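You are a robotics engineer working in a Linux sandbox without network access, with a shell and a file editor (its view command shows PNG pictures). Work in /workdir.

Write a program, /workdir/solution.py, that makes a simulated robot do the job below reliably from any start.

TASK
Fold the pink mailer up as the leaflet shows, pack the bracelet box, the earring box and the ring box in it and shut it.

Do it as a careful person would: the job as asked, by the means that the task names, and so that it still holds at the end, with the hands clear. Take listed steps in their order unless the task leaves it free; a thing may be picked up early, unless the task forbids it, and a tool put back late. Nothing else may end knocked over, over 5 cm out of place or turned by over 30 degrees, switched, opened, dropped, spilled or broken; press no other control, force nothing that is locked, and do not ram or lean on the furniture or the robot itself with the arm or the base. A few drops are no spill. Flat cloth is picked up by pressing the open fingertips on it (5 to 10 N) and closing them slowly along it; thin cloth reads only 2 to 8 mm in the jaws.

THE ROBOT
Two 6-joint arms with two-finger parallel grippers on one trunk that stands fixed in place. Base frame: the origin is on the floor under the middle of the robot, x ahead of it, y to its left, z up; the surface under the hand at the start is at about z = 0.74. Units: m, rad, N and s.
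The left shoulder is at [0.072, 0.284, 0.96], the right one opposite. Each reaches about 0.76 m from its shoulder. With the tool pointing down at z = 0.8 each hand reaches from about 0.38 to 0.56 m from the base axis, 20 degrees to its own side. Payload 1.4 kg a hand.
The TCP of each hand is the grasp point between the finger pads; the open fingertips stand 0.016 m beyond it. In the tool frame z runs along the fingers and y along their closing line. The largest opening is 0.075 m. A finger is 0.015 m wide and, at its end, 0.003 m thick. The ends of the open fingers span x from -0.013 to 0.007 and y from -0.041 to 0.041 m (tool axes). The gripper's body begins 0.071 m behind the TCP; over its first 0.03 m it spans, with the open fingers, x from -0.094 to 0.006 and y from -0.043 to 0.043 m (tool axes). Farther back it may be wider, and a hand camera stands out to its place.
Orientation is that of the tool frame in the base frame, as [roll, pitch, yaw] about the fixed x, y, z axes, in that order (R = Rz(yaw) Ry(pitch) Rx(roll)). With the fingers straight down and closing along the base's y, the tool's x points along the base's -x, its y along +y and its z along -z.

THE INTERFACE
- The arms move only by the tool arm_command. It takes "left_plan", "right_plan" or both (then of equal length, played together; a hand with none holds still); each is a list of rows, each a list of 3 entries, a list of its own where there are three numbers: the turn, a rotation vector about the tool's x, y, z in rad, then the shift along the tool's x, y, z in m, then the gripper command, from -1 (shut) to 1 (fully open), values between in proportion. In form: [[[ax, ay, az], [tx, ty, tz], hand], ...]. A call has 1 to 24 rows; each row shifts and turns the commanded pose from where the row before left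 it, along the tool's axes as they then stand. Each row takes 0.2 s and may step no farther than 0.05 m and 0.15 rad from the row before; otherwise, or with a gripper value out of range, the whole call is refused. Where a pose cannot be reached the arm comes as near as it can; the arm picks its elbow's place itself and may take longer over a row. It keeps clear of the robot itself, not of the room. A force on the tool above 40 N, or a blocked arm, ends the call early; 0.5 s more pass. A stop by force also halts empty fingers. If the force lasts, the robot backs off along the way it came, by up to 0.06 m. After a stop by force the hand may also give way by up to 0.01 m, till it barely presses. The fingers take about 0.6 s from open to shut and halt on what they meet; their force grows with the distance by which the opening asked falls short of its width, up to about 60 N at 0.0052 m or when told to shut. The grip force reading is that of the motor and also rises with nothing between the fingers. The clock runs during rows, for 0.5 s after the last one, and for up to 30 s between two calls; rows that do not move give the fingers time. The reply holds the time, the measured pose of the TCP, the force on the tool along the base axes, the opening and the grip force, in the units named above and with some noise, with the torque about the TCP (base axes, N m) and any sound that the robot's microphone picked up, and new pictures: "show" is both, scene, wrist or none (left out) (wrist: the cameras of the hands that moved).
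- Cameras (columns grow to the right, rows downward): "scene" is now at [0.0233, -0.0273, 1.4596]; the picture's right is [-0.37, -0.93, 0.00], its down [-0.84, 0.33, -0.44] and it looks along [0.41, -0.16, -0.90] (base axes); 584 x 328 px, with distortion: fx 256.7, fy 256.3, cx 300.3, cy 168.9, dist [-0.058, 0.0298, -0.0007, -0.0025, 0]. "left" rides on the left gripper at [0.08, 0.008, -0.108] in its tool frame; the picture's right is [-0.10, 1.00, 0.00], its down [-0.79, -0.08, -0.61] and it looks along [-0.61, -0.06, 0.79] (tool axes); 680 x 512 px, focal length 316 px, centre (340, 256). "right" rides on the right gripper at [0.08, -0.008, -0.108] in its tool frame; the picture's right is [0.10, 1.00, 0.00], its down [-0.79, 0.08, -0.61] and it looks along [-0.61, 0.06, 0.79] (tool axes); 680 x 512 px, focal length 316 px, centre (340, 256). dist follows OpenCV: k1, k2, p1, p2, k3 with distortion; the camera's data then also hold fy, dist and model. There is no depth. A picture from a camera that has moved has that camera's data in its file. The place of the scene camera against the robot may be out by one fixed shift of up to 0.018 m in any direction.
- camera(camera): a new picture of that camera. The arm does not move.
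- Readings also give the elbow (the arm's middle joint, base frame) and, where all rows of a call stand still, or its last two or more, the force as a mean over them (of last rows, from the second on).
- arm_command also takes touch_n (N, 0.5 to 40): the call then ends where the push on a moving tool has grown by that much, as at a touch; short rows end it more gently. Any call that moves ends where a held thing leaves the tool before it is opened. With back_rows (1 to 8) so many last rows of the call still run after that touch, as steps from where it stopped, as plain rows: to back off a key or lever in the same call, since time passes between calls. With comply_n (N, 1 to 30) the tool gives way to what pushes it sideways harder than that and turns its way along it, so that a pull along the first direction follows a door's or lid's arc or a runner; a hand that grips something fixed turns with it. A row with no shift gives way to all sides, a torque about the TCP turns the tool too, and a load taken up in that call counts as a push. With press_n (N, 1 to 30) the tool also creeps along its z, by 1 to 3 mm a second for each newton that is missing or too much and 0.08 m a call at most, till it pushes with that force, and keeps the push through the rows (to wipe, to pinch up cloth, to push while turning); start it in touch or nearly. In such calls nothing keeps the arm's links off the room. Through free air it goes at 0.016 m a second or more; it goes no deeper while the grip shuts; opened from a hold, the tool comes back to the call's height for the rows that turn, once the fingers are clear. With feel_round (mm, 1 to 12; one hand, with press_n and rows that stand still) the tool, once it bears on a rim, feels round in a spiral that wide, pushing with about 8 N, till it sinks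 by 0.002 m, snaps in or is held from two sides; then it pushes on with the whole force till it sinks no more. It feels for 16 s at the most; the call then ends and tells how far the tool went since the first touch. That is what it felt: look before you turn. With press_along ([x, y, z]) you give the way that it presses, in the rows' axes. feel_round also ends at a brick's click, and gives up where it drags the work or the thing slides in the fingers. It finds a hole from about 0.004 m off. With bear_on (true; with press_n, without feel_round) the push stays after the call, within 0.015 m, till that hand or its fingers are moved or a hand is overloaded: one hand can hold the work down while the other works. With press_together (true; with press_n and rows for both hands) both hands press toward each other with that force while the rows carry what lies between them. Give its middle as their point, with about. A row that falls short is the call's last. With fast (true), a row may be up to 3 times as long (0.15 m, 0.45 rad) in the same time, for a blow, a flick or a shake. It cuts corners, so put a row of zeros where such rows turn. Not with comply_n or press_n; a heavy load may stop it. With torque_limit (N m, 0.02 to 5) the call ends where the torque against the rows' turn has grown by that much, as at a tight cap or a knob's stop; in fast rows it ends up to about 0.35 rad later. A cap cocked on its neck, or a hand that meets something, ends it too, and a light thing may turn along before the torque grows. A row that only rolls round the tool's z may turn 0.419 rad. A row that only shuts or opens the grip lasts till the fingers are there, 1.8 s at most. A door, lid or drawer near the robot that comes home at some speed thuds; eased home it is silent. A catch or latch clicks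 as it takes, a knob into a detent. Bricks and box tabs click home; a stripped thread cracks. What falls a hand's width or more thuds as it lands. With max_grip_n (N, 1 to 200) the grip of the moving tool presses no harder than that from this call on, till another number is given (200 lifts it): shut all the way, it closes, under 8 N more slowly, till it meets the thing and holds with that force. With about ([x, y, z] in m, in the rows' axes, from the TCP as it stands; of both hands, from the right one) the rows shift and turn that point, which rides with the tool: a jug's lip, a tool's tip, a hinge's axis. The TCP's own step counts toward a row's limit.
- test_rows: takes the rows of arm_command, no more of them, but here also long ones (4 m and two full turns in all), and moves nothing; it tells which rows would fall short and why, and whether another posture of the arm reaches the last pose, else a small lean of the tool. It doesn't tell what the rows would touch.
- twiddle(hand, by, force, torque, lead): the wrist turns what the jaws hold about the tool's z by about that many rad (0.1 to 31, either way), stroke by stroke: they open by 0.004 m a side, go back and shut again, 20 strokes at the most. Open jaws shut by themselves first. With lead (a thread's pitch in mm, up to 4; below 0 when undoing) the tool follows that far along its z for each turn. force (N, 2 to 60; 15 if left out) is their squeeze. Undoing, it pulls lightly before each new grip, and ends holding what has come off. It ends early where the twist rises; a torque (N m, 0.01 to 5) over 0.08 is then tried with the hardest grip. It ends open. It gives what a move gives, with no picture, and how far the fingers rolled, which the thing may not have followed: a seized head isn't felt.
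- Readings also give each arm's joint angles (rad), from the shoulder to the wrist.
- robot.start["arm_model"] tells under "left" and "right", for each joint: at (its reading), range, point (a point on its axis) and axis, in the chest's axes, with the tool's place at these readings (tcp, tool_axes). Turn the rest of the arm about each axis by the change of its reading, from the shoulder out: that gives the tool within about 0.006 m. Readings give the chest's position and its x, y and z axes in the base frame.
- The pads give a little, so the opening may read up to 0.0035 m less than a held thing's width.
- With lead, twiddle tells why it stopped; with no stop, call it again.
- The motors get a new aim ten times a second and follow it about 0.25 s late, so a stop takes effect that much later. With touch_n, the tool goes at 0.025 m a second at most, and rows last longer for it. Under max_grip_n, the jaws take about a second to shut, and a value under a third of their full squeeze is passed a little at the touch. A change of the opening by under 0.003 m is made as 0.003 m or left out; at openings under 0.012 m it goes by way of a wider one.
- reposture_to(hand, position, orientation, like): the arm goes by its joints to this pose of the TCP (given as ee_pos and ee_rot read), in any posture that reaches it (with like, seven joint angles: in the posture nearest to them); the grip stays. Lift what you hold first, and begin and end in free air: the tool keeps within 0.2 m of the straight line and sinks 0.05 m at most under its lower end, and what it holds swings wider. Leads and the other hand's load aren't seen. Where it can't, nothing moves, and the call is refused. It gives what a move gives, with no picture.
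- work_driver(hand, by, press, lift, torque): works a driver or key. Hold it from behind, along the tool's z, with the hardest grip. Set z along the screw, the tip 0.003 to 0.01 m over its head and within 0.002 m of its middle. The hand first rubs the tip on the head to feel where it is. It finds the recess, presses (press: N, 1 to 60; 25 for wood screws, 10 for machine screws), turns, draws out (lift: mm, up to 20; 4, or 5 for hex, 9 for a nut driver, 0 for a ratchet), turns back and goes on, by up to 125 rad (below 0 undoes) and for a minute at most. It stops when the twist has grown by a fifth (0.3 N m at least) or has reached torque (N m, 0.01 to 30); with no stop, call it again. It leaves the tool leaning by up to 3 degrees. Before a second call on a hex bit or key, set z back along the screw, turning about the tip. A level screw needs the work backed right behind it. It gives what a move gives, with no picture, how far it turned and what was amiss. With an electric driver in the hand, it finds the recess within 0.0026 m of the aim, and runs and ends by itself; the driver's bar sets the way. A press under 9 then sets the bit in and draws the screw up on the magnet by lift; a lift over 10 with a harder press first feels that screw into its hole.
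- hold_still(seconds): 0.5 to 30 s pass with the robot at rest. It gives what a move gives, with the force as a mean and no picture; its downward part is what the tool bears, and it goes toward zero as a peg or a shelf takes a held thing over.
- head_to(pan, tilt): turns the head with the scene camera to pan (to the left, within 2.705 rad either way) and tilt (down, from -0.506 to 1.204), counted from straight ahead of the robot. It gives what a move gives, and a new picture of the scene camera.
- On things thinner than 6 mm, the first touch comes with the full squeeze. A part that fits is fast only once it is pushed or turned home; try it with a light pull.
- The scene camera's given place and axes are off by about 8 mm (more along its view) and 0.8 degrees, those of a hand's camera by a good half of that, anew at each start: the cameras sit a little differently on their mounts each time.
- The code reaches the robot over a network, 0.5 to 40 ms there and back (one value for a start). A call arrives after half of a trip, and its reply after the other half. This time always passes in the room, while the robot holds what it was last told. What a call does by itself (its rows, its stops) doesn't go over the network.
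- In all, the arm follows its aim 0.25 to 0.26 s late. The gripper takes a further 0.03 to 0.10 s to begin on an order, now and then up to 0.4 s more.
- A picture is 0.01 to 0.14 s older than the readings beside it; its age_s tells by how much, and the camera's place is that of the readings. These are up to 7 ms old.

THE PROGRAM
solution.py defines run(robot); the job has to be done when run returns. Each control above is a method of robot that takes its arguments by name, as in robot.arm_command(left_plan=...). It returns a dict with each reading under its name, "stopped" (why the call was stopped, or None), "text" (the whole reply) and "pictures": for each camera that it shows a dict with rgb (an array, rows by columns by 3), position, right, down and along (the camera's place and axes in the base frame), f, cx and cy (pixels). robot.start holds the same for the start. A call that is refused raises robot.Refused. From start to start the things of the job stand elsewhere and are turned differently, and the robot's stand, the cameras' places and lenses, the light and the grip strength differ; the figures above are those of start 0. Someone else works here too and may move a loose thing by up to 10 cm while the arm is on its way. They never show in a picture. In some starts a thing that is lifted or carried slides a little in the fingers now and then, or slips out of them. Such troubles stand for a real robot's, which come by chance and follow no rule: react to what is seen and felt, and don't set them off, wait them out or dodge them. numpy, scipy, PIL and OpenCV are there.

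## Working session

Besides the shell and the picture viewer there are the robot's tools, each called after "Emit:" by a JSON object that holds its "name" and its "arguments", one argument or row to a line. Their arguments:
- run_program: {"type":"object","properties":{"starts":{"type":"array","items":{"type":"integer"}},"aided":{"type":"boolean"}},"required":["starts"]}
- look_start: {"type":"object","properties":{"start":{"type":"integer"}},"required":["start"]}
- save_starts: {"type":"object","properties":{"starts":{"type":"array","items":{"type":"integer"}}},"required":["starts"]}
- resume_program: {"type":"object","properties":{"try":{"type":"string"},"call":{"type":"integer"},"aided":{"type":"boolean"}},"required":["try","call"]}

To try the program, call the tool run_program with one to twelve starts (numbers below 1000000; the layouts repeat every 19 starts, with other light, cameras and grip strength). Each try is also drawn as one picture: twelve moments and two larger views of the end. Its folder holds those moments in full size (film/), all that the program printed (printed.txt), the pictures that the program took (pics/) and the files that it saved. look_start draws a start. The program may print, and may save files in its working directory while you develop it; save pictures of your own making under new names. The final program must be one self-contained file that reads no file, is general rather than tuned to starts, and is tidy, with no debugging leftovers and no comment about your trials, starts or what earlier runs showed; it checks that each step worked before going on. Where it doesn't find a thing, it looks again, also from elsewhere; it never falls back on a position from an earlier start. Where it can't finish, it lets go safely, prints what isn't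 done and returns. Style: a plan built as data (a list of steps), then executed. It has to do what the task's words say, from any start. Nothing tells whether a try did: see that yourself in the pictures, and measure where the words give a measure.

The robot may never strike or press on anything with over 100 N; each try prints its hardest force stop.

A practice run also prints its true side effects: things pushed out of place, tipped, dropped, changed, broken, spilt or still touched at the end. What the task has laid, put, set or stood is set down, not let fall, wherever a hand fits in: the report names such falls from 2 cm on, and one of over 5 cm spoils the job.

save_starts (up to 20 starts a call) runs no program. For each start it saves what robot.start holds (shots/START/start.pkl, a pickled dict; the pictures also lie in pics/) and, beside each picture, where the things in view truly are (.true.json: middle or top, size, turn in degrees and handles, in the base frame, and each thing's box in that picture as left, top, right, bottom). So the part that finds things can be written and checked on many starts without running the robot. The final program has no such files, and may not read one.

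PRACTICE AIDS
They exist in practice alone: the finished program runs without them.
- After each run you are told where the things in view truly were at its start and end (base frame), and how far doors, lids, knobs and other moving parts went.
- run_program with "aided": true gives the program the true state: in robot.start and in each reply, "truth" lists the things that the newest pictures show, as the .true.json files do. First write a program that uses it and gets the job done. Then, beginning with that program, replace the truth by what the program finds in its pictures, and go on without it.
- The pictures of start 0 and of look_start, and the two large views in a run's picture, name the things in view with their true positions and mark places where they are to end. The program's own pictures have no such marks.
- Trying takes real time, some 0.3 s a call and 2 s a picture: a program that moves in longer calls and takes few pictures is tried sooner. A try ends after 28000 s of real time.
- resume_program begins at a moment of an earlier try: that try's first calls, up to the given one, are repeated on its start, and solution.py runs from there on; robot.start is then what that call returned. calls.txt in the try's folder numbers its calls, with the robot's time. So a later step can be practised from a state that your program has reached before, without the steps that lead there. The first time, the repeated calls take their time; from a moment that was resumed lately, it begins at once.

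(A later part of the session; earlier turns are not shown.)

```bash
cd /workdir && ls && wc -l src/* && cat src/d_folds.py
```

```text
__pycache__
dev
pics
runs
shots
solution.py
src
start0
  112 src/a_geometry.py
  320 src/b_vision.py
  400 src/c_rig.py
  501 src/d_folds.py
  329 src/e_plan.py
 1662 total
# ---------------------------------------------------------------- touching the card

BLANK = Thing('mailer', mailer_panels(), CARD / 2, CARD)


def panel(name, angles):
    """A panel's pose in the mailer's frame."""
    return BLANK.unfold(angles)[name]


def moment(angle, length, rest=0):
    """What it takes, in N mm, to bend a crease of some length from its rest to an angle."""
    peak = max(angle, rest / 0.58 + 10.5)
    return 0.11 * length * (10.5 + 0.075 * (peak - 10.5)) * np.clip((angle - rest) / (peak - rest), 0, 1)


def against(name, angles, point, rot, force=0.0, opening=0.0, side=0):
    """The shut fingers, or one finger, pushing on the outer face of a panel at a point of the flat blank."""
    frame = panel(name, angles)
    normal = np.abs(rot.T @ frame.rot[:, 2])
    gap = 6 * normal[0] + (1.5 if side else 3) * normal[1]
    return Spot(frame @ (*point, -gap), rot, finger(side, opening + 3), opening, force * frame.rot[:, 2])


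def shifted(spot, x=0, y=0, z=0):
    """A spot somewhat away from another, with no push."""
    return spot._replace(at=vec(x, y, z) + spot.at, push=np.zeros(3))


def overbend(rig, arm, path, first, last, back, by):
    """Card springs back: push a panel well past its place, let the crease set, and ease off."""
    rig.go(arm, *map(path, series(first, last, by)), step=10)
    rig.dwell()
    rig.go(arm, *[shifted(path(angle)) for angle in series(last, back, 15)], step=20)


@contextmanager
def pinned(rig, arm, point, rot, force):
    """Hold the mailer down with the shut fingers while the other hand works."""
    at, back = vec(*point, CARD + 6 * abs(rot[2, 0]) + 3 * abs(rot[2, 1])), -rot[:, 2]
    rig.go(arm, Spot(at + 80 * back, rot), Spot(at + 10 * back + 6 * UP), Spot(at + 4 * UP),
           Spot(at + UP, push=-5 * UP), WAIT)
    rig.bear(arm, force, 9)
    yield
    rig.go(arm, Spot(at + 18 * UP), Spot(at + 15 * UP + 35 * back), Spot(at + 65 * UP + 35 * back))
    rig.resync(arm)


def press(rig, arm, spot, force):
    """Lower a spot till the hand bears on the card with a force; gives the place then aimed at."""
    def load(depth, step):
        rig.go(arm, shifted(spot, z=-depth), WAIT, WAIT, step=step)
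        return arm.force[2]

    free, depth = load(-6, 20), force / 3 - 1
    for _ in range(5):
        missing = force + free - load(depth, 4)
        if -4 < missing < 2.5:
            break
        depth += np.clip(missing / 3, -3, 3)
    return spot.at - depth * UP


def pinch_spot(s, x, y, width, tilt):
    """One open finger just inside a crease on side s, the other just beyond the edge of its flap."""
    return Spot(vec(x, s * (y - 5), CARD + 6 * sin(tilt)), ry(-tilt) @ DOWN, finger(-s, width + 11), width + 11)


def pinch_up(rig, arm, flap, x, y, width, tilt):
    """Tip a flat flap up by its edge, far enough for a finger to get under it."""
    s, spot = arm.sign, pinch_spot(arm.sign, x, y, width, tilt)
    back, tip, roll = -spot.rot[:, 2], spot.tip, 0
    top = next((top for top in range(min(44, 50 - int(rig.mailer.angles[flap])), 24, -3)
                if arm.comfort(spot._replace(rot=rx(s * top) @ spot.rot), rig.mailer.pose) > 6), 24)
    tilted = spot._replace(rot=rx(-1.2 * s) @ spot.rot)
    rig.approach(arm, shifted(tilted, *40 * back))
    at = press(rig, arm, tilted, 18)
    rig.go(arm, Spot(at, tip=tip), max_grip_n=8)
    rig.go(arm, WAIT, WAIT, WAIT)
    if arm.width > width - 1:
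        at, tip = at + (0, 3 * s, 0), finger(-s, width + 5)
        for roll, sink, twist, grip in ((4, 0, 0.45, 8), (14, 0.7, 4, 8), (top, top / 20, 4, 14)):
            rig.go(arm, Spot(at - sink * UP, rx(s * roll) @ spot.rot, tip), twist=twist, max_grip_n=grip)
            if arm.width < width - 6:
                break
    rig.go(arm, Spot(at, None, tip, WIDE), WAIT, WAIT, Spot(at + 12 * UP, None, tip, WIDE),
           Spot(at + 35 * back, rx(s * roll / 3) @ spot.rot, tip, WIDE), Spot(at + 60 * back, spot.rot, tip, WIDE),
           max_grip_n=200)


INNER_WALL = 0, 161, 57.8, 0
LID_WING = 183, 81.7, 51.6, 26


def lift_inner_wall(rig, side):
    pinch_up(rig, rig.arm(side), f'{side} inner wall', *INNER_WALL)


def lift_wing(rig):
    pinch_up(rig, rig.right, 'right lid wing', *LID_WING)


# ---------------------------------------------------------------- sliding the mailer

def glide(start, goal):
    """The poses on the way from one place on the table to another."""
    change = start.change_to(goal)
    count = int(np.linalg.norm(change[:3]) / 15 + abs(change[5]) / 4) + 1
    return [start.nudged(change * (index + 1) / count) for index in range(count)]


def tow(rig, arm, grip, goal):
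    start = rig.mailer.pose
    rig.go(arm, *[Spot(pose @ grip.at, pose.rot @ grip.rot) for pose in glide(start, goal)], frame=Pose())
    rig.mailer.pose = goal


def flap_grip(rig, arm, goal):
    """How much at ease an arm is at best in towing the mailer by its lifted inner wall, and that grip."""
    side, grips = arm.side, []
    angles = {f'{side} outer wall': 2, f'{side} wall top': 6, f'{side} inner wall': 32}
    for swing in (0, -15, 15, 30):
        grip = Spot(panel(f'{side} inner wall', angles) @ (0, arm.sign * 200, CARD / 2),
                    arm.hand(180, 90, 50) @ ry(-swing))
        ease = min(arm.comfort(spot, pose) for spot in (grip, shifted(grip, 0, arm.sign * 25, -10))
                   for pose in (rig.mailer.pose, goal))
        grips.append((min(ease, 10) - abs(swing) / 10, grip))
    return max(grips, key=lambda grip: grip[0])


def slide_by_flap(rig, arm, goal):
    """Take the lifted inner wall between the fingers and draw the mailer along."""
    s, holder, (_, grip) = arm.sign, rig.other(arm), flap_grip(rig, arm, goal)
    edge = 161 + 57.8 * cos(rig.mailer.angles[f'{arm.side} inner wall'])

    def scoop(out, up=0):
        return Spot((0, s * (edge + out), 6 + up), grip.rot, finger(s, 30), 30)

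    with pinned(rig, holder, (0, -s * 45), holder.hand(90, 95, 27), 8):
        rig.go(arm, scoop(12, 50), scoop(12))
        rig.go(arm, scoop(-7), grip._replace(opening=30), step=8)
        rig.go(arm, grip, WAIT, max_grip_n=40)
    rig.stand_by(holder)
    tow(rig, arm, grip, goal)
    rig.go(arm, grip._replace(opening=30), scoop(-5), scoop(14), scoop(14, 60), step=12, max_grip_n=200)


def slide_by_wall(rig, arm, goal):
    """Take a finished side wall between the fingers and draw the mailer along."""
    grip = Spot(vec(-12, arm.sign * 90, 38), arm.hand(180, 180, 28))
    astride = grip._replace(opening=40)
    above = shifted(astride, *-70 * grip.rot[:, 2])
    rig.go(arm, above, astride, grip, WAIT, max_grip_n=25)
    tow(rig, arm, grip, goal)
    rig.go(arm, astride, above, max_grip_n=200)


# ---------------------------------------------------------------- the front and back walls

def reach_under_wing(rig, arm):
    """Slip the shut fingers under the lifted wing and raise the lid by it; gives their distance from the middle."""
    s, depth = arm.sign, ramp(rig.mailer.angles[f'{arm.side} lid wing'], {15: 112, 22: 104, 35: 95})
    rig.go(arm, Spot((182, s * 160, 70), arm.hand(180, 90, 54)), Spot((182, s * 145, 4)), Spot((182, s * depth, 4)),
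           step=20)
    rig.go(arm, Spot((181, s * (depth - 2), 22), arm.hand(180, 90, 68)),
           Spot((180, s * (depth + 88) / 2, 34), arm.hand(180, 90, 80)), step=8)
    return (depth + 88) / 2


def crease_front_wall(rig):
    """With the front wall held flat, lift the rest of the blank: afterwards the wall stands up a little."""
    arm, holder = rig.right, rig.left
    rot = arm.hand(180, 90, 80)

    def path(angle):
        angles = {'front wall': angle, 'back wall': angle / 8, 'lid': angle / 30}
        tipped = panel('front wall', angles).inverse()
        spot = against('lid', angles, (180, -y), tipped.rot.T @ rot)
        return Spot(tipped @ spot.at, rot)

    with pinned(rig, holder, (-76, 40), holder.hand(90, 90, 35), 15):
        y = reach_under_wing(rig, arm)
        rig.go(arm, *map(path, series(9, 60, 4)), step=15)
        rig.go(arm, *map(path, series(60, 9, 6)), step=25)
        rig.go(arm, Spot((180, -100, 22), arm.hand(180, 90, 68)), Spot((182, -150, 20)))


def raise_back_wall(rig):
    arm, holder, rest = rig.right, rig.left, rig.mailer.angles['back wall']

    def path(angle, y=62, lever=None):
        lever = lever or ramp(angle, {20: 125, 60: 75, 130: 64})
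        rot = arm.hand(180, ramp(angle, {30: 90, 90: 85, 130: 90}), ramp(angle, {30: 80, 60: 72}))
        return against('back wall', {'back wall': angle}, (56.6 + lever, -y), rot, 0.6 + moment(angle, 180) / lever)

    with pinned(rig, holder, (-12, 15), holder.hand(90, 132, 34), 17):
        if rest < 30:
            y = reach_under_wing(rig, arm)
            rig.go(arm, *[path(angle, y, 125) for angle in series(18, 50, 8)], WAIT, step=10)
            rig.go(arm, shifted(path(34, y, 125)), Spot((178, -y, 36)), Spot((178, -62, 36)), step=15)
        else:
            rig.go(arm, shifted(path(rest - 12), y=-140), shifted(path(rest - 12)))
        overbend(rig, arm, path, max(18, rest - 12), 135, 70, 7)
        rig.go(arm, shifted(path(70), 10, -100))


def raise_front_wall(rig):
    arm, holder, rest = rig.right, rig.left, rig.mailer.angles['front wall']

    def path(angle):
        rot = arm.hand(90, ramp(angle, {20: 160, 90: 135}), ramp(angle, {20: 22, 90: 40}))
        force = moment(angle, 180, rest) / ramp(angle, {60: 60, 85: 48})
        face = against('front wall', {'front wall': angle}, (-104.6, -32), rot, force)
        edge = vec(-56.6 - 60 * cos(angle), -32, max(6.5, 60 * sin(angle) - 13.5))
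        return Spot(face.at + ramp(angle, {20: 1, 80: 0}) * (edge - face.at), rot,
                    push=face.push + (ramp(angle, {20: 1, 40: 2.5, 100: 1.5}), 0, 0))

    with pinned(rig, holder, (12, 22), holder.hand(120, 100, 32), 17):
        rig.go(arm, shifted(path(rest), -12, z=90), shifted(path(rest), -12))
        overbend(rig, arm, path, rest - 8, 148, 68, 8)
        rig.go(arm, shifted(path(68), -15, -30, 60))


# ---------------------------------------------------------------- the ears

def fold_back_ear(rig, side):
    arm, ear = rig.arm(side), f'{side} back ear'
    s, holder, wall, rest = arm.sign, rig.other(arm), rig.mailer.angles['back wall'], rig.mailer.angles[ear]

    def path(angle):
        angles = {'back wall': wall + ramp(angle, {0: 3, 40: 14, 90: 8}) * (90 - wall) / 22, ear: angle}
        rot = arm.hand(ramp(angle, {0: 255, 60: 240}), ramp(angle, {0: 105, 100: 120, 160: 130}), 40)
        point = 56.6 + ramp(angle, {0: 24, 60: 18, 160: 12}), s * 131
        return against(ear, angles, point, rot, moment(angle, 55, rest) / 41)

    with pinned(rig, holder, (0, -s * 45), holder.hand(100, 95, 27), 12):
        start = path(rest - 25)
        rig.go(arm, shifted(start, 0, s * 50, 50), shifted(start, 0, s * 25, 2), shifted(start, z=2))
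        overbend(rig, arm, path, rest - 25, 142 + 5 * rig.attempt, 75, 12)
        rig.go(arm, shifted(path(75), 0, s * 50, 70))
        rig.stand_by(arm)


def fold_front_ear(rig, side):
    """Grip the ear from above and turn it with the wrist."""
    arm, ear = rig.arm(side), f'{side} front ear'
    s, holder = arm.sign, rig.other(arm)
    rot = np.c_[(0, -s, 0), (0, 0, -s), (1, 0, 0)]
    wall, first = rig.mailer.angles['front wall'] + 1, max(18, rig.mailer.angles[ear])

    def grip(angle, wall, opening=0, lift=0):
        frame = panel(ear, {'front wall': wall, ear: angle})
        return Spot(frame @ (-86.6 - lift, s * 115.8, CARD / 2), frame.rot @ rot, opening=opening)

    with pinned(rig, holder, (0, -s * 132), holder.hand(100, 95, 20), 10):
        rig.go(arm, grip(first, wall, 44, 70), grip(first, wall, 44))
        rig.go(arm, grip(first, wall), WAIT, WAIT, max_grip_n=30)
        rig.go(arm, grip(max(60, first), 85), grip(100, 85), grip(145 + 5 * rig.attempt, 85), step=10)
        rig.dwell()
        rig.go(arm, grip(110, 86), grip(88, 86), step=10)
        rig.go(arm, grip(88, 86, 24), WAIT, WAIT, grip(88, 86, 24, 60), max_grip_n=200)


# ---------------------------------------------------------------- the side walls

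def rolling_path(rig, arm):
    """One finger on the inner wall as its direction goes round; the other comes to back the outer wall."""
    s, names = arm.sign, [f'{arm.side} {name}' for name in ('outer wall', 'wall top', 'inner wall')]
    first = sum(rig.mailer.angles[name] for name in names)

    def from_rest(name, table):
        rest = rig.mailer.angles[name]
        return {first: rest, **{x: max(value, rest) for x, value in table.items() if x > first + 15}}

    outer = from_rest(names[0], {60: 30, 105: 60, 150: 88, 170: 90, 236: 90})
    top = from_rest(names[1], {60: 7, 105: 12, 150: 20, 170: 24, 236: 24})

    def path(angle):
        angles = ramp(angle, outer), ramp(angle, top)
        lean = ramp(angle, {30: 54, 100: 45, 150: 25, 200: 18, 240: 3})
        spot = partial(against, names[2], dict(zip(names, (*angles, angle - sum(angles)))),
                       (ramp(angle, {100: -6, 200: 20}), s * ramp(angle, {30: 211, 100: 205})),
                       rx(-s * lean) @ ry(-ramp(angle, {30: 0, 150: 25, 215: 48})) @ DOWN,
                       ramp(angle, {15: 0, 60: 1.5, 170: 2}), side=-s)
        span = (ramp(angle, {170: 112.3, 200: 99.3}) - abs(spot().at[1])) / cos(lean) - 3
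        return spot(opening=min(ramp(angle, {70: 0, 140: WIDE}), max(0, span) if angle > 150 else WIDE))

    return path, first


@contextmanager
def back_wall_upright(rig, arm):
    """Press on a back ear, which both holds the mailer and pulls the back wall up square."""
    ear, rest = f'{arm.side} back ear', rig.mailer.angles['back wall']

    def on_ear(wall, lift=0, force=0, pull=0):
        x, _, z = panel(ear, {'back wall': wall, ear: 86}) @ (112, arm.sign * 114.8, CARD / 2)
        return Spot((x, arm.sign * (74 - 0.4 * force), z + 4 + lift), arm.hand(264, 90, 40), push=(-pull, 0, -force))

    rig.go(arm, on_ear(rest, 70), on_ear(rest, 8))
    rig.go(arm, on_ear(rest), on_ear(rest, 0, 10), on_ear(max(80, rest), 0, 10, 1), on_ear(88, 0, 10, 1), WAIT, step=4)
    rig.bear(arm, 10, 3)
    yield
    rig.go(arm, on_ear(86, 0, 2), on_ear(82, 5), on_ear(82, 20), on_ear(82, 80))
    rig.resync(arm)


def astride_wall(arm, height, opening=0, force=0):
    """The fingers on both faces of a side wall and the palm over its top."""
    return Spot((-38, arm.sign * 89.5, height), ry(-48) @ DOWN, PALM, opening, -force * UP)


def roll_over(rig, arm, path):
    rig.go(arm, *map(path, series(174, 236, 6)), step=5)
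    rig.go(arm, astride_wall(arm, 71, None), astride_wall(arm, 71), WAIT, WAIT, WAIT, max_grip_n=30)


def latch(rig, arm):
    """Press the doubled wall down with the palm till its tabs click into the base."""
    astride, clicks = partial(astride_wall, arm), rig.clicks
    for _ in range(3):
        rig.go(arm, astride(71, 15), WAIT, astride(66, 15), WAIT)
        rig.go(arm, astride(66), WAIT, WAIT, WAIT, WAIT, max_grip_n=9)
        for force in (14, 22, 28, 33, 37):
            rig.go(arm, astride(64, 0, force), WAIT)
            if arm.force[2] > 31 or rig.clicks > clicks and force > 25:
                break
        rig.go(arm, astride(69))
        if rig.clicks > clicks:
            break
    rig.go(arm, astride(69, 50), WAIT, WAIT, astride(150, 50), max_grip_n=200)


def roll_side(rig, side):
    """Raise a side's outer wall, roll the inner wall over the ears and latch it."""
    arm = rig.arm(side)
    s, holder, (path, first) = arm.sign, rig.other(arm), rolling_path(rig, arm)
    back_is_square = rig.latched(holder.side)
    with pinned(rig, holder, (-5, -s * 35), holder.hand(100, 95, 27), 10):
        if first < 45:
            rig.go(arm, Spot((-6, s * 234, 65), path(first).rot), Spot((-6, s * 224, 5)),
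                   Spot((-6, s * 210, 5), push=(0, -s, 0)), step=15)
        else:
            rig.go(arm, shifted(path(first), 0, s * 40, 50), shifted(path(first), 0, s * 15, 5), step=15)
        rig.go(arm, *map(path, series(first + 5, 170, 8)), step=10)
        if back_is_square:
            roll_over(rig, arm, path)
            latch(rig, arm)
    if not back_is_square:
        with back_wall_upright(rig, holder):
            roll_over(rig, arm, path)
        latch(rig, arm)


# ---------------------------------------------------------------- the lid

UPRIGHT = -6.0  # the lid's angle while its flaps are worked on


def lid_panel(lid, name='lid', angle=0.0):
    return panel(name, {name: angle, 'back wall': 90, 'lid': lid})


def in_plane(arm, slant, camera=1):
    """Tool axes in a flat panel's plane, slanting from the lid's length to the arm's side; camera 1 is outward."""
    z, x = -vec(cos(slant), arm.sign * sin(slant), 0), camera * vec(-sin(slant), arm.sign * cos(slant), 0)
    return np.c_[x, np.cross(z, x), z]


def inner_finger(rot):
    """The finger on the inner side of a panel in whose plane the hand lies."""
    return int(np.sign(rot[2, 1]))


def wing_grip(arm, point, lid, angle, opening=0, out=0):
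    frame, rot = lid_panel(lid, f'{arm.side} lid wing', angle), in_plane(arm, 72)
    return Spot(frame @ (vec(point[0], arm.sign * point[1], CARD / 2) - out * rot[:, 2]), frame.rot @ rot, TIP, opening)


def flap_push(name, point, lid, angle, rot, opening, side, force):
    """A fingertip pushing on the outer face of a flap of the lid."""
    frame = lid_panel(lid, name, angle)
    gap = 1 + 3 * sin(max(0, angle)) + 3.5 * (angle < 30)
    return Spot(frame @ (*point, -gap), rot, finger(side, opening), opening, force * frame.rot[:, 2])


def wing_push(arm, rot, rest, angle, opening=0, share=0.5, lid=UPRIGHT):
    lever = ramp(angle, {0: 37, 120: 34})
    return flap_push(f'{arm.side} lid wing', (185.5, arm.sign * (81.7 + lever)), lid, angle,
                     lid_panel(UPRIGHT).rot @ rot, opening, inner_finger(rot), share * moment(angle, 100, rest) / lever)


def tuck_push(arm, rest, angle, opening=0, share=0.5):
    lever, rot = ramp(angle, {0: 41, 120: 38}), in_plane(arm, ramp(angle, {0: 45, 100: 32}))
    return flap_push('tuck flap', (227.4 + lever, arm.sign * ramp(angle, {0: 5, 100: -2})), UPRIGHT, angle,
                     ry(-ramp(angle, {0: 12, 100: 0})) @ lid_panel(UPRIGHT).rot @ rot, opening, inner_finger(rot),
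                     share * moment(angle, 154, rest) / lever)


def tuck_pinch(arm, lid, pitch, depth):
    """One fingertip on the lid and one on the folded tuck flap, the hand pitched like a lid at some angle."""
    outer, inner = depth * tan(lid - pitch) + 1.7, depth * tan(pitch + 64 - lid) + 1.7
    rot, crease = lid_panel(pitch).rot, lid_panel(lid) @ (227.4, -2 * arm.sign, CARD / 2)
    return Spot(crease + rot @ (3.2 - depth, 0, (inner - outer) / 2), rot @ in_plane(arm, 32), TIP, outer + inner,
                rot @ (-2, 0, 0))


@contextmanager
def lid_held(rig, arm):
    """Hold the lid upright by its side, across the flat wing."""
    lid, wing = rig.mailer.angles['lid'], rig.mailer.angles[f'{arm.side} lid wing']
    grip = partial(wing_grip, arm, (155.5, 63.7))
    rig.go(arm, grip(lid, wing, 50, 110), grip(lid, 0, 50), grip(lid, 0), WAIT, grip(UPRIGHT, 0), max_grip_n=200)
    yield grip(UPRIGHT, 0)
    rig.go(arm, grip(UPRIGHT, 0, 40), WAIT, grip(UPRIGHT - 4, 0, 40, 110))


@contextmanager
def backstop(rig, arm):
    """Keep the mailer from sliding or tipping backward, with the shut fingers behind its back wall."""
    s = arm.sign
    rig.go(arm, Spot((40, s * 170, 90), arm.hand(180, 90, 60)), Spot((85, s * 130, 35)), Spot((80, s * 55, 35)),
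           Spot((66.5, s * 55, 35)), step=20)
    yield
    rig.go(arm, Spot((80, s * 55, 35)), Spot((85, s * 150, 60)))


def crease_right_wing(rig):
    """Fold the wing back onto the lid with one finger, and squeeze the two so that it stays near square."""
    arm, holder, rest = rig.right, rig.left, rig.mailer.angles['right lid wing']
    lid, rot = lid_panel(UPRIGHT), in_plane(arm, 62, -1)
    push, first = partial(wing_push, arm, rot, rest), rest - 14 if rest > 30 else 0

    def clamp(opening, out=0, force=0):
        return Spot(lid @ (185.5, -51.7 - out, -max(0, opening - 16) / 3), lid.rot @ rot,
                    finger(-inner_finger(rot), opening), opening, (0, force, 0))

    with lid_held(rig, holder) as grip:
        start = push(first, ramp(first, {20: 0, 80: 56}))
        rig.go(arm, shifted(start, 32 * cos(first), -90, 20), shifted(start, 32 * cos(first), -5))
        rig.go(arm, *[push(angle, ramp(angle, {20: 0, 80: 56}), 0.8) for angle in series(first - 22, 125, 12)], step=10)
        rig.go(arm, clamp(38, 3, 4), clamp(26, 0, 4), WAIT, step=4, max_grip_n=200)
        reached = Pose(grip.at - grip.rot @ TIP, grip.rot) @ holder.pose.inverse() @ (arm.pose @ clamp(26).tip)
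        depth = 81.7 + reached[1]
        rig.go(arm, clamp(3.4 + depth * tan(25 - 6 * rig.attempt), 0, 3), WAIT)
        rig.dwell()
        rig.go(arm, clamp(34, 0, 2), clamp(44, 30), clamp(44, 85))


def crease_tuck_flap(rig):
    arm, rest = rig.right, max(0, rig.mailer.angles['tuck flap'])
    push = partial(tuck_push, arm, rest)
    with lid_held(rig, rig.left):
        rig.go(arm, Spot((40, -190, 190), arm.hand(180, 90, 40)), shifted(push(rest), 35, -130, 30),
               shifted(push(rest), 35, -20))
        rig.go(arm, *[push(angle, ramp(angle, {20: 0, 80: 58}), 0.9) for angle in series(rest - 24, 108, 12)], WAIT,
               step=10)
        rig.go(arm, shifted(push(80, 58)), shifted(push(50, 58)), shifted(push(50, 58), 0, -20, 35),
               shifted(push(50, 58), 0, -150, 35))


def shut_lid(rig):
    """Crease the left wing; then lower the lid by its tuck flap, guiding wing and flap inside the walls."""
    left, right, angles = rig.left, rig.right, rig.mailer.angles
    grip, lid, rest = partial(wing_grip, left, (162.5, 105.7)), angles['lid'], angles['left lid wing']
    with backstop(rig, right):
        rig.go(left, grip(lid, rest, 50, 80), grip(lid, rest, 50), grip(lid, rest), WAIT, grip(UPRIGHT, rest),
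               max_grip_n=40)
        if rest < 50:
            rig.go(left, *[grip(UPRIGHT, angle) for angle in series(rest, 110, 12)])
            rig.dwell()
        rig.go(left, grip(UPRIGHT, 90), grip(UPRIGHT, 63))

    rest = angles['tuck flap']
    push = partial(tuck_push, right, rest, opening=62)
    rig.go(right, Spot((60, -190, 170), right.hand(180, 90, 40)), shifted(push(rest - 10), 0, -140, 35),
           shifted(push(rest - 10), 0, -10, 25), push(rest - 10))
    rig.go(right, *map(push, series(rest - 10, 105, 11)), tuck_pinch(right, UPRIGHT, UPRIGHT, 17), step=8)
    rig.go(left, grip(UPRIGHT, 63, 24), grip(UPRIGHT, 63, 24, 60), max_grip_n=200)

    def lower(lid):
        return tuck_pinch(right, lid, ramp(lid, {12: UPRIGHT, 36: 8, 72: 40}), ramp(lid, {UPRIGHT: 17, 36: 22}))

    def close(lid, pitch, force):
        rot = in_plane(right, 32)
        return Spot(lid_panel(lid) @ (203.4, 2, -3), lid_panel(pitch).rot @ rot, finger(-inner_finger(rot), 46), 46,
                    -force * UP)

    guide, lids = partial(wing_push, left, in_plane(left, 60), 62), series(UPRIGHT, 36, 6)
    rig.go(left, Spot((-10, 175, 140), left.hand(180, 120, 65)), shifted(guide(62), 5, 50), shifted(guide(62), 5, 15))
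    rig.go(left, *map(guide, series(53, 98, 9)), step=10)
    rig.move({left: [guide(98, lid=lid) for lid in lids], right: [lower(lid) for lid in lids]}, step=10)
    rig.go(left, shifted(guide(98, lid=36), 0, 20), shifted(guide(98, lid=36), 0, 50, 20))
    with backstop(rig, left):
        rig.go(right, *map(lower, (45, 55, 63, 72)), step=6)
        rig.go(right, close(72, 20, 3), close(80, 10, 3), close(86, 6, 3), close(91, 6, 5), WAIT, step=6)
        rig.go(right, close(92, 6, 12), WAIT, step=6)
        rig.dwell()
    rig.go(right, shifted(close(90, 6, 0), z=5), shifted(close(90, 6, 0), z=70), step=15)
```

```bash
cd /workdir && cat src/c_rig.py
```

```text
# ---------------------------------------------------------------- the arms

TIP = vec(0, 0, 16)
PALM = vec(6, 0, -62)
WIDE = 75.0
WAIT = None
BASE = on_table(0, 0, 0)

# A point of the tool (tip) is to be at a place, with these tool axes, this opening and this push.
# None for the place, the axes or the opening keeps what is.
Spot = namedtuple('Spot', 'at rot tip opening push', defaults=(None, None, TIP, 0.0, (0, 0, 0)))
Sight = namedtuple('Sight', 'view read joints width covariance tips')


def finger(side, opening):
    """The end of one finger in the tool frame."""
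    return vec(0, side * opening / 2, 16)


def fingertips(width):
    """The corners of the two fingertips that the hand's camera sees, in the tool frame."""
    return np.array([(6.1, side * (width / 2 + 1.65), 15.5) for side in (1, -1)])


def attitude(rot):
    """Tool axes as a lean (about x and y) from pointing down, and a heading."""
    axis = np.cross(-UP, rot[:, 2])
    lean = unit(axis) * np.degrees(np.arctan2(np.linalg.norm(axis), -rot[2, 2]))
    x, y, _ = exp_rot(-lean) @ rot[:, 0]
    return vec(*lean[:2], np.degrees(np.arctan2(-y, -x)))


def from_attitude(values):
    return exp_rot(vec(*values[:2], 0)) @ rz(values[2]) @ DOWN


class Arm:
    """One arm: its kinematics, the errors of its readings, and what it was last told."""

    JOINTS = [0, 1, 3, 4, 5, 6]
    MASSES = vec(0, 1.2, 1.0, 0.45, 0.4, 0.7)
    SAG = vec(0, 0.04, 0.11, 0.53, 0.25, -0.6)
    STIFFNESS = vec(100, 250, 100, 20, 17, 10)
    SPREAD = vec(0.8, 0.7, 0.4, 4, 4, 4, 25, 25, 10, 4, 4, 5, 0.4, 0.4, 0.3)

    def __init__(self, side, start):
        model = start['arm_model'][side]
        chest = Pose(1000 * np.array(start['chest position']), np.array(start['chest axes'], float).T)
        self.side, self.sign = side, SIDES[side]
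        self.zero = np.degrees(model['at'])[self.JOINTS]
        self.limits = np.degrees(model['range'])[self.JOINTS]
        self.points = chest @ (1000 * np.array(model['point'])[self.JOINTS])
        self.axes = unit(np.array(model['axis'])[self.JOINTS] @ chest.rot.T)
        tool_axes = Rotation.from_matrix(np.array(model['tool_axes']).T).as_matrix()
        self.tool = chest @ Pose(1000 * np.array(model['tcp']), tool_axes)
        self.errors = np.zeros(15)  # of six joints, the base's place, and the camera's mount
        self.take(start)
        self.told, self.opening, self.aim, self.adrift = self.read, WIDE, None, False
        self.mount = self.read.inverse() @ given_pose(start['pictures'][side])

    def take(self, reply):
        rot = Rotation.from_euler('xyz', reply[self.side + '_ee_rot']).as_matrix()
        self.read = Pose(1000 * np.array(reply[self.side + '_ee_pos']), rot)
        self.joints = np.degrees(reply[self.side + '_joint angles'])[self.JOINTS]
        self.width = 1000 * reply[self.side + '_width']
        self.force = np.array(reply[self.side + '_wrist_force'])

    def hand(self, camera, toward, tilt):
        """Tool axes with the camera to one quarter, leaning toward another (90: outward, 180: to the robot)."""
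        return turn(rz(self.sign * toward)[:, 1], tilt) @ rz(self.sign * camera - 180) @ DOWN

    def chain(self, joints):
        """The tool's pose by the book, with each joint's point and axis."""
        frame, points, axes = Pose(), [], []
        for point, axis, angle in zip(self.points, self.axes, joints - self.zero):
            points.append(frame @ point)
            axes.append(frame.rot @ axis)
            rot = turn(axis, angle)
            frame = frame @ Pose(point - rot @ point, rot)
        return frame @ self.tool, np.array(points), np.array(axes)

    def corrected(self, read, joints, errors=None):
        """Where the tool truly is when it reads so."""
        errors = self.errors if errors is None else errors
        book, points, axes = self.chain(joints)
        centres = np.r_[(points[:4] + points[1:5]) / 2, [points[5], book @ (-40, 0, -100)]]
        weights = np.cumsum(self.MASSES[::-1])[::-1]
        moments = np.cumsum((self.MASSES[:, None] * centres)[::-1], 0)[::-1] - weights[:, None] * points
        torques = -9.81e-3 * (moments[:, 1] * axes[:, 0] - moments[:, 0] * axes[:, 1])
        bent = self.chain(joints + errors[:6] + self.SAG * torques)[0]
        return Pose(read.at + bent.at - book.at + errors[6:9], bent.rot @ book.rot.T @ read.rot)

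    @property
    def pose(self):
        return self.corrected(self.read, self.joints)

    @property
    def camera(self):
        return self.pose @ self.mount.nudged(self.errors[9:])

    def solve(self, goal, joints):
        """Joint readings that truly put the tool at goal, and the distance left."""
        for _ in range(40):
            book, points, axes = self.chain(joints)
            gap = self.corrected(book, joints).change_to(goal) * (1, 1, 1, 3, 3, 3)
            size = np.linalg.norm(gap)
            if size < 0.05:
                break
            slope = np.r_[np.radians(np.cross(axes, book.at - points)).T, 3 * axes.T]
            for _ in range(2):
                step = slope.T @ np.linalg.solve(slope @ slope.T + (0.01 + size / 200) * np.eye(6), gap)
                slope = slope * (np.clip(joints + step / 1e3, *self.limits.T) != joints)
            joints = np.clip(joints + step * 20 / max(20, *np.abs(step)), *self.limits.T)
        return joints, size

    def comfort(self, spot, frame):
        """How far the joints stay from their ends and the hand from the robot's body at a spot."""
        rot = frame.rot @ spot.rot
        goal = Pose(frame @ spot.at - rot @ spot.tip, rot)
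        joints, gap = self.solve(goal, self.joints)
        corners = goal @ [(109, 0, -118), (6, 47, -62), (6, -47, -62), (-94, 47, -62), (-94, -47, -62)]
        room = np.maximum(corners[:, 0] - (156, 184, 184, 184, 184), corners[:, 2] - (866, 890, 890, 890, 890))
        return min(*(joints - self.limits[:, 0]), *(self.limits[:, 1] - joints), *room) - gap

    def levers(self, joints, point):
        """How a point on the tool moves with each joint, in m per rad."""
        _, points, axes = self.chain(joints)
        return np.cross(axes, (point - points) / 1000)

    def calibrate(self, sights):
        """Fit the errors of the readings to where the camera was seen to be, and where it saw the fingertips."""
        def misfit(errors):
            gaps, mount = [errors / self.SPREAD], self.mount.nudged(errors[9:])
            for sight in sights:
                gap = sight.view.pose.change_to(self.corrected(sight.read, sight.joints, errors) @ mount)
                noise = np.linalg.cholesky(sight.covariance + np.diag(np.repeat((0.8, 0.03), 3)))
                gaps.append(np.linalg.solve(noise, gap))
                gaps.append(1.5 * (sight.view.project(fingertips(sight.width), mount) - sight.tips).ravel())
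            return np.concatenate(gaps)

        self.errors = least_squares(misfit, self.errors, loss='soft_l1', f_scale=2.0, x_scale=self.SPREAD,
                                    max_nfev=20).x
        self.aim = None


# ---------------------------------------------------------------- the robot and what it knows

BOXES = {'bracelet box': (90, 45, 18), 'earring box': (55, 40, 18), 'ring box': (40, 40, 20)}
VANTAGES = ((250, 380, 220), (300, 130, 210), (360, 300, 200))
SURELY_THERE = {'mailer': 0.45, 'bracelet box': 0.25, 'earring box': 0.2, 'ring box': 0.2}


def finished_side(side):
    return {f'{side} {name}': angle for name, angle in
            {'front ear': 90, 'back ear': 90, 'outer wall': 89.5, 'wall top': 80, 'inner wall': 99.5}.items()}


class Rig:
    """Moves the hands, takes pictures, and keeps track of the mailer and the boxes."""

    def __init__(self, robot):
        self.robot = robot
        self.left, self.right = self.arms = [Arm(side, robot.start) for side in SIDES]
        self.mailer = Thing('mailer', mailer_panels(), CARD / 2, CARD)
        self.boxes = {name: Thing(name, box_panels(*size), size[2], 0, -90.0) for name, size in BOXES.items()}
        self.scene_mount = Pose()
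        self.bare_table = None
        self.table_front = None
        self.loose = set()  # the creases that may have changed
        self.packed = set()
        self.attempt = 0
        self.clicks = 0

    def arm(self, side):
        return self.left if side == 'left' else self.right

    def other(self, arm):
        return self.right if arm is self.left else self.left

    def latched(self, side):
        """A side wall that isn't latched springs well back."""
        return self.mailer.angles[f'{side} outer wall'] > 80

    def loose_boxes(self):
        return [box for name, box in self.boxes.items() if name not in self.packed]

    def call(self, name, **arguments):
        try:
            reply = getattr(self.robot, name)(**arguments)
        except self.robot.Refused as reason:
            raise Trouble(f'a move was refused: {reason}')
        for arm in self.arms:
            arm.take(reply)
        self.clicks += reply['text'].count('click')
        return reply

    # ------------------------------------------------------------ moving

    def interpolate(self, ways, frame, step, twist):
        """Rows of (pose to command, opening) for each arm's way of spots, and where each arm then aims."""
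        rows = {arm: [(arm.told, arm.opening)] for arm in ways}
        aims = {arm: arm.aim or (arm.corrected(arm.told, arm.joints), np.zeros(3)) for arm in ways}
        joints = {arm: arm.joints for arm in ways}
        for spots in zip_longest(*ways.values()):
            legs, count = {}, 1
            for arm, spot in zip(ways, spots):
                if spot is not WAIT:
                    pose, push = aims[arm]
                    first = np.r_[pose @ spot.tip, attitude(pose.rot), push]
                    last = np.r_[first[:3] if spot.at is None else frame @ spot.at,
                                 first[3:6] if spot.rot is None else attitude(frame.rot @ spot.rot),
                                 frame.rot @ spot.push]
                    far, angle, force = np.linalg.norm((last - first).reshape(3, 3), axis=1)
                    far += np.radians(angle) * np.linalg.norm(spot.tip)
                    count = max(count, int(np.ceil(max(far / step, angle / twist, force / 6) - 1e-3)))
                    legs[arm] = spot, np.linspace(first, last, 2)
            for arm in ways:
                if arm not in legs:
                    rows[arm] += rows[arm][-1:] * count
                    continue
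                spot, ends = legs[arm]
                opening = rows[arm][-1][1] if spot.opening is None else spot.opening
                for point, lean, push in np.linspace(*ends, count + 1)[1:].reshape(-1, 3, 3):
                    rot = from_attitude(lean)
                    aims[arm] = Pose(point - rot @ spot.tip, rot), push
                    joints[arm], gap = arm.solve(aims[arm][0], joints[arm])
                    if gap > 25:
                        raise Trouble(f'the {arm.side} hand cannot reach')
                    give = np.degrees(arm.levers(joints[arm], point) @ push / arm.STIFFNESS)
                    rows[arm].append((arm.chain(joints[arm] + give)[0], opening))
        return within_limits(rows), aims

    def move(self, ways, frame=None, step=30, twist=7, show=None, carrying=False, **options):
        """Take the hands along their ways, which are given in the mailer's frame unless another is named."""
        rows, aims = self.interpolate(ways, frame or self.mailer.pose, step, twist)
        done, count = 0, len(rows[next(iter(ways))])
        for _ in range(50):
            arguments = dict(options, show=show) if show and done + 24 >= count else dict(options)
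            for arm in ways:
                arguments[arm.side + '_plan'] = plan = []
                poses = [(arm.told, None)] + rows[arm][done:done + 24]
                for (before, _), (pose, opening) in zip(poses, poses[1:]):
                    change = before.inverse() @ pose
                    plan.append([np.radians(log_rot(change.rot)).tolist(), (change.at / 1000).tolist(),
                                 float(np.clip(2 * opening / WIDE - 1, -1, 1))])
            reply = self.call('arm_command', **arguments)
            for arm in ways:
                arm.told, arm.opening = rows[arm][min(done + 24, count) - 1]
            stop = reply['stopped'] or ('out of reach' in reply['text'] and 'a hand fell short of its way')
            if stop:
                for arm in self.arms if reply['stopped'] else ways:
                    arm.told, arm.aim, arm.adrift = arm.read, None, True
                flap_left = re.search(r'in row (\d+).*held thing left', stop)
                if carrying or not flap_left:
                    raise Trouble(stop)
                done = min(count - 1, done + int(flap_left.group(1)) - 1)
                rows = {arm: rows[arm][done:] for arm in ways}
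                rows = within_limits({arm: [(arm.told, arm.opening)] + rows[arm] for arm in ways})
                done, count = 0, len(rows[next(iter(ways))])
            elif done + 24 < count:
                done += 24
            else:
                for arm in ways:
                    arm.aim = aims[arm]
                return reply
        raise Trouble('a move kept stopping')

    def go(self, arm, *way, **options):
        return self.move({arm: way}, **options)

    def dwell(self):
        """Give a crease time to set."""
        self.call('hold_still', seconds=9)

    def resync(self, arm):
        """After a stop or a press the commanded pose isn't known exactly: set it anew."""
        arm.told, arm.aim, arm.adrift = arm.read, None, False
        self.call('reposture_to', hand=arm.side, position=(arm.told.at / 1000).tolist(),
                  orientation=Rotation.from_matrix(arm.told.rot).as_euler('xyz').tolist(),
                  like=np.insert(np.radians(arm.joints), 2, 0).tolist())

    def bear(self, arm, force, rows):
        """Press down from touch, and keep pressing while the other hand works."""
        levers = arm.levers(arm.joints, arm.pose @ TIP)
        way = unit(unit(levers.T @ (levers @ -UP / arm.STIFFNESS)) - UP)
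        arm.adrift = True
        self.go(arm, *[WAIT] * rows, press_n=float(-force * way[2]), press_along=(arm.told.rot.T @ way).tolist(),
                bear_on=True)

    def let_go(self):
        """Release whatever the hands hold and draw them back."""
        for arm in self.arms * 2:
            tip, back = arm.pose @ TIP, -arm.pose.rot[:, 2]
            opening = min(WIDE, arm.width + 14) if arm.width > 1.5 else 0
            try:
                if arm.adrift or tip[2] < TABLE + 110 or abs(back[2]) < 0.5:
                    self.go(arm, Spot(opening=opening), WAIT, Spot(tip + 70 * back + 8 * UP, opening=opening),
                            frame=Pose(), step=15, max_grip_n=200)
                    self.resync(arm)
            except Trouble as trouble:
                print(f'While letting go: {trouble}')

    def stand_by(self, *arms, show=None):
        """Bring hands to their places beside the mailer, from where their cameras see it."""
        x, y, _ = self.mailer.pose.at
        frame = on_table(np.clip(x, 320, 420), np.clip(y, -60, 60), np.clip(self.mailer.pose.yaw, -12, 12))
        reply = self.move({arm: [Spot((-10, arm.sign * 200, 130), opening=None),
                                 Spot((-10, arm.sign * 215, 150), arm.hand(180, 90, 25)), WAIT] for arm in arms},
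                          frame, step=40, show=show)
        for arm in arms:
            if arm.adrift:
                self.resync(arm)
        return reply

    # ------------------------------------------------------------ looking

    def views(self, reply):
        """The reply's pictures as views, the scene camera's first."""
        pictures, views = reply['pictures'], []
        if 'scene' in pictures:
            views.append(View(pictures['scene'], given_pose(pictures['scene']) @ self.scene_mount, (1.0, 0.1)))
        for arm in self.arms:
            if arm.side in pictures:
                pose = arm.camera @ (arm.read @ arm.mount).inverse() @ given_pose(pictures[arm.side])
                views.append(View(pictures[arm.side], pose, (1.5, 0.3)))
        return views

    def look_from(self, x, y, z):
        ways = {arm: [Spot((x, arm.sign * y, z), DOWN, opening=WIDE), WAIT] for arm in self.arms}
        return self.views(self.move(ways, BASE, step=40, show='both'))

    def find(self, thing):
        """Search the whole table for a thing, from one place after another."""
        for vantage in VANTAGES * 2:
            for view in self.look_from(*vantage):
                if thing.search(view, SURELY_THERE[thing.name]):
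                    return view
        raise Trouble(f'the {thing.name} is not to be seen')

    def approach(self, arm, spot):
        """Go to a spot over the mailer and look again from there: it may have been moved meanwhile."""
        views = self.views(self.go(arm, spot, WAIT, show='wrist'))
        shown, missing = self.mailer.agreement(views, slack=6)
        if missing > shown:
            raise Trouble('the mailer is not where it was')
        self.mailer.refine(views, (5, 3, 2), place_doubt=(2, 2, 0.5))

    def survey(self, expected=None):
        """See where the mailer and the boxes are and how the creases stand; some were just worked on."""
        self.loose |= set(expected or ())
        for again in (False, True, True):
            if again:
                self.find(self.mailer)
            views = self.views(self.stand_by(*self.arms, show='both'))
            if self.track(views, expected or {}):
                for side in filter(self.latched, SIDES):
                    self.mailer.angles.update(finished_side(side))
                    self.loose -= set(finished_side(side))
                for box in self.loose_boxes():
                    if box.pose and box.search(views[0], SURELY_THERE[box.name], 130):
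                        box.refine(views[:1], (8, 4, 3))
                return views
        raise Trouble('the mailer cannot be made out')

    def track(self, views, expected):
        """Fit the mailer to the views, taking it to be folded as expected, as before, or anyhow."""
        mailer, fits = self.mailer, []
        start, before, cameras = mailer.pose, mailer.angles, [view.pose for view in views]
        doubts = {name: 8 if name in expected else 3 for name in mailer.angles if name in self.loose}
        for guess, unsure in ((expected, expected), ({}, expected), (expected, doubts)):
            mailer.pose, mailer.angles = start, {**before, **guess}
            for view, pose in zip(views, cameras):
                view.pose = pose
            mailer.search(views[0], 0, 160, np.arange(-30, 31, 5))
            mailer.refine(views, (14, 10, 7), doubts)
            for name in unsure:
                mailer.scan(views, name)
            mailer.refine(views, (7, 5, 3, 2), doubts)
            shown, missing = mailer.agreement(views)
            fits.append((shown - missing, shown / (shown + missing + 20), mailer.pose, mailer.angles))
            _, share, pose, angles = max(fits, key=lambda fit: fit[0])
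            if share > 0.75 and (len(fits) > 1 or not expected):
                break
        mailer.pose, mailer.angles = pose, angles
        return share > 0.6


def within_limits(rows):
    """Each arm's rows after its first, with more put in wherever one would step too far."""
    result = {arm: [] for arm in rows}
    for index in range(1, len(next(iter(rows.values())))):
        changes = {arm: way[index - 1][0].change_to(way[index][0]) for arm, way in rows.items()}
        sizes = np.linalg.norm(np.reshape(list(changes.values()), (-1, 2, 3)), axis=2)
        parts = max(1, int(np.ceil((sizes / (49, 8.5)).max())))
        for arm, way in rows.items():
            result[arm] += [(way[index - 1][0].nudged(changes[arm] * part / parts), way[index][1])
                            for part in range(1, parts + 1)]
    return result
```

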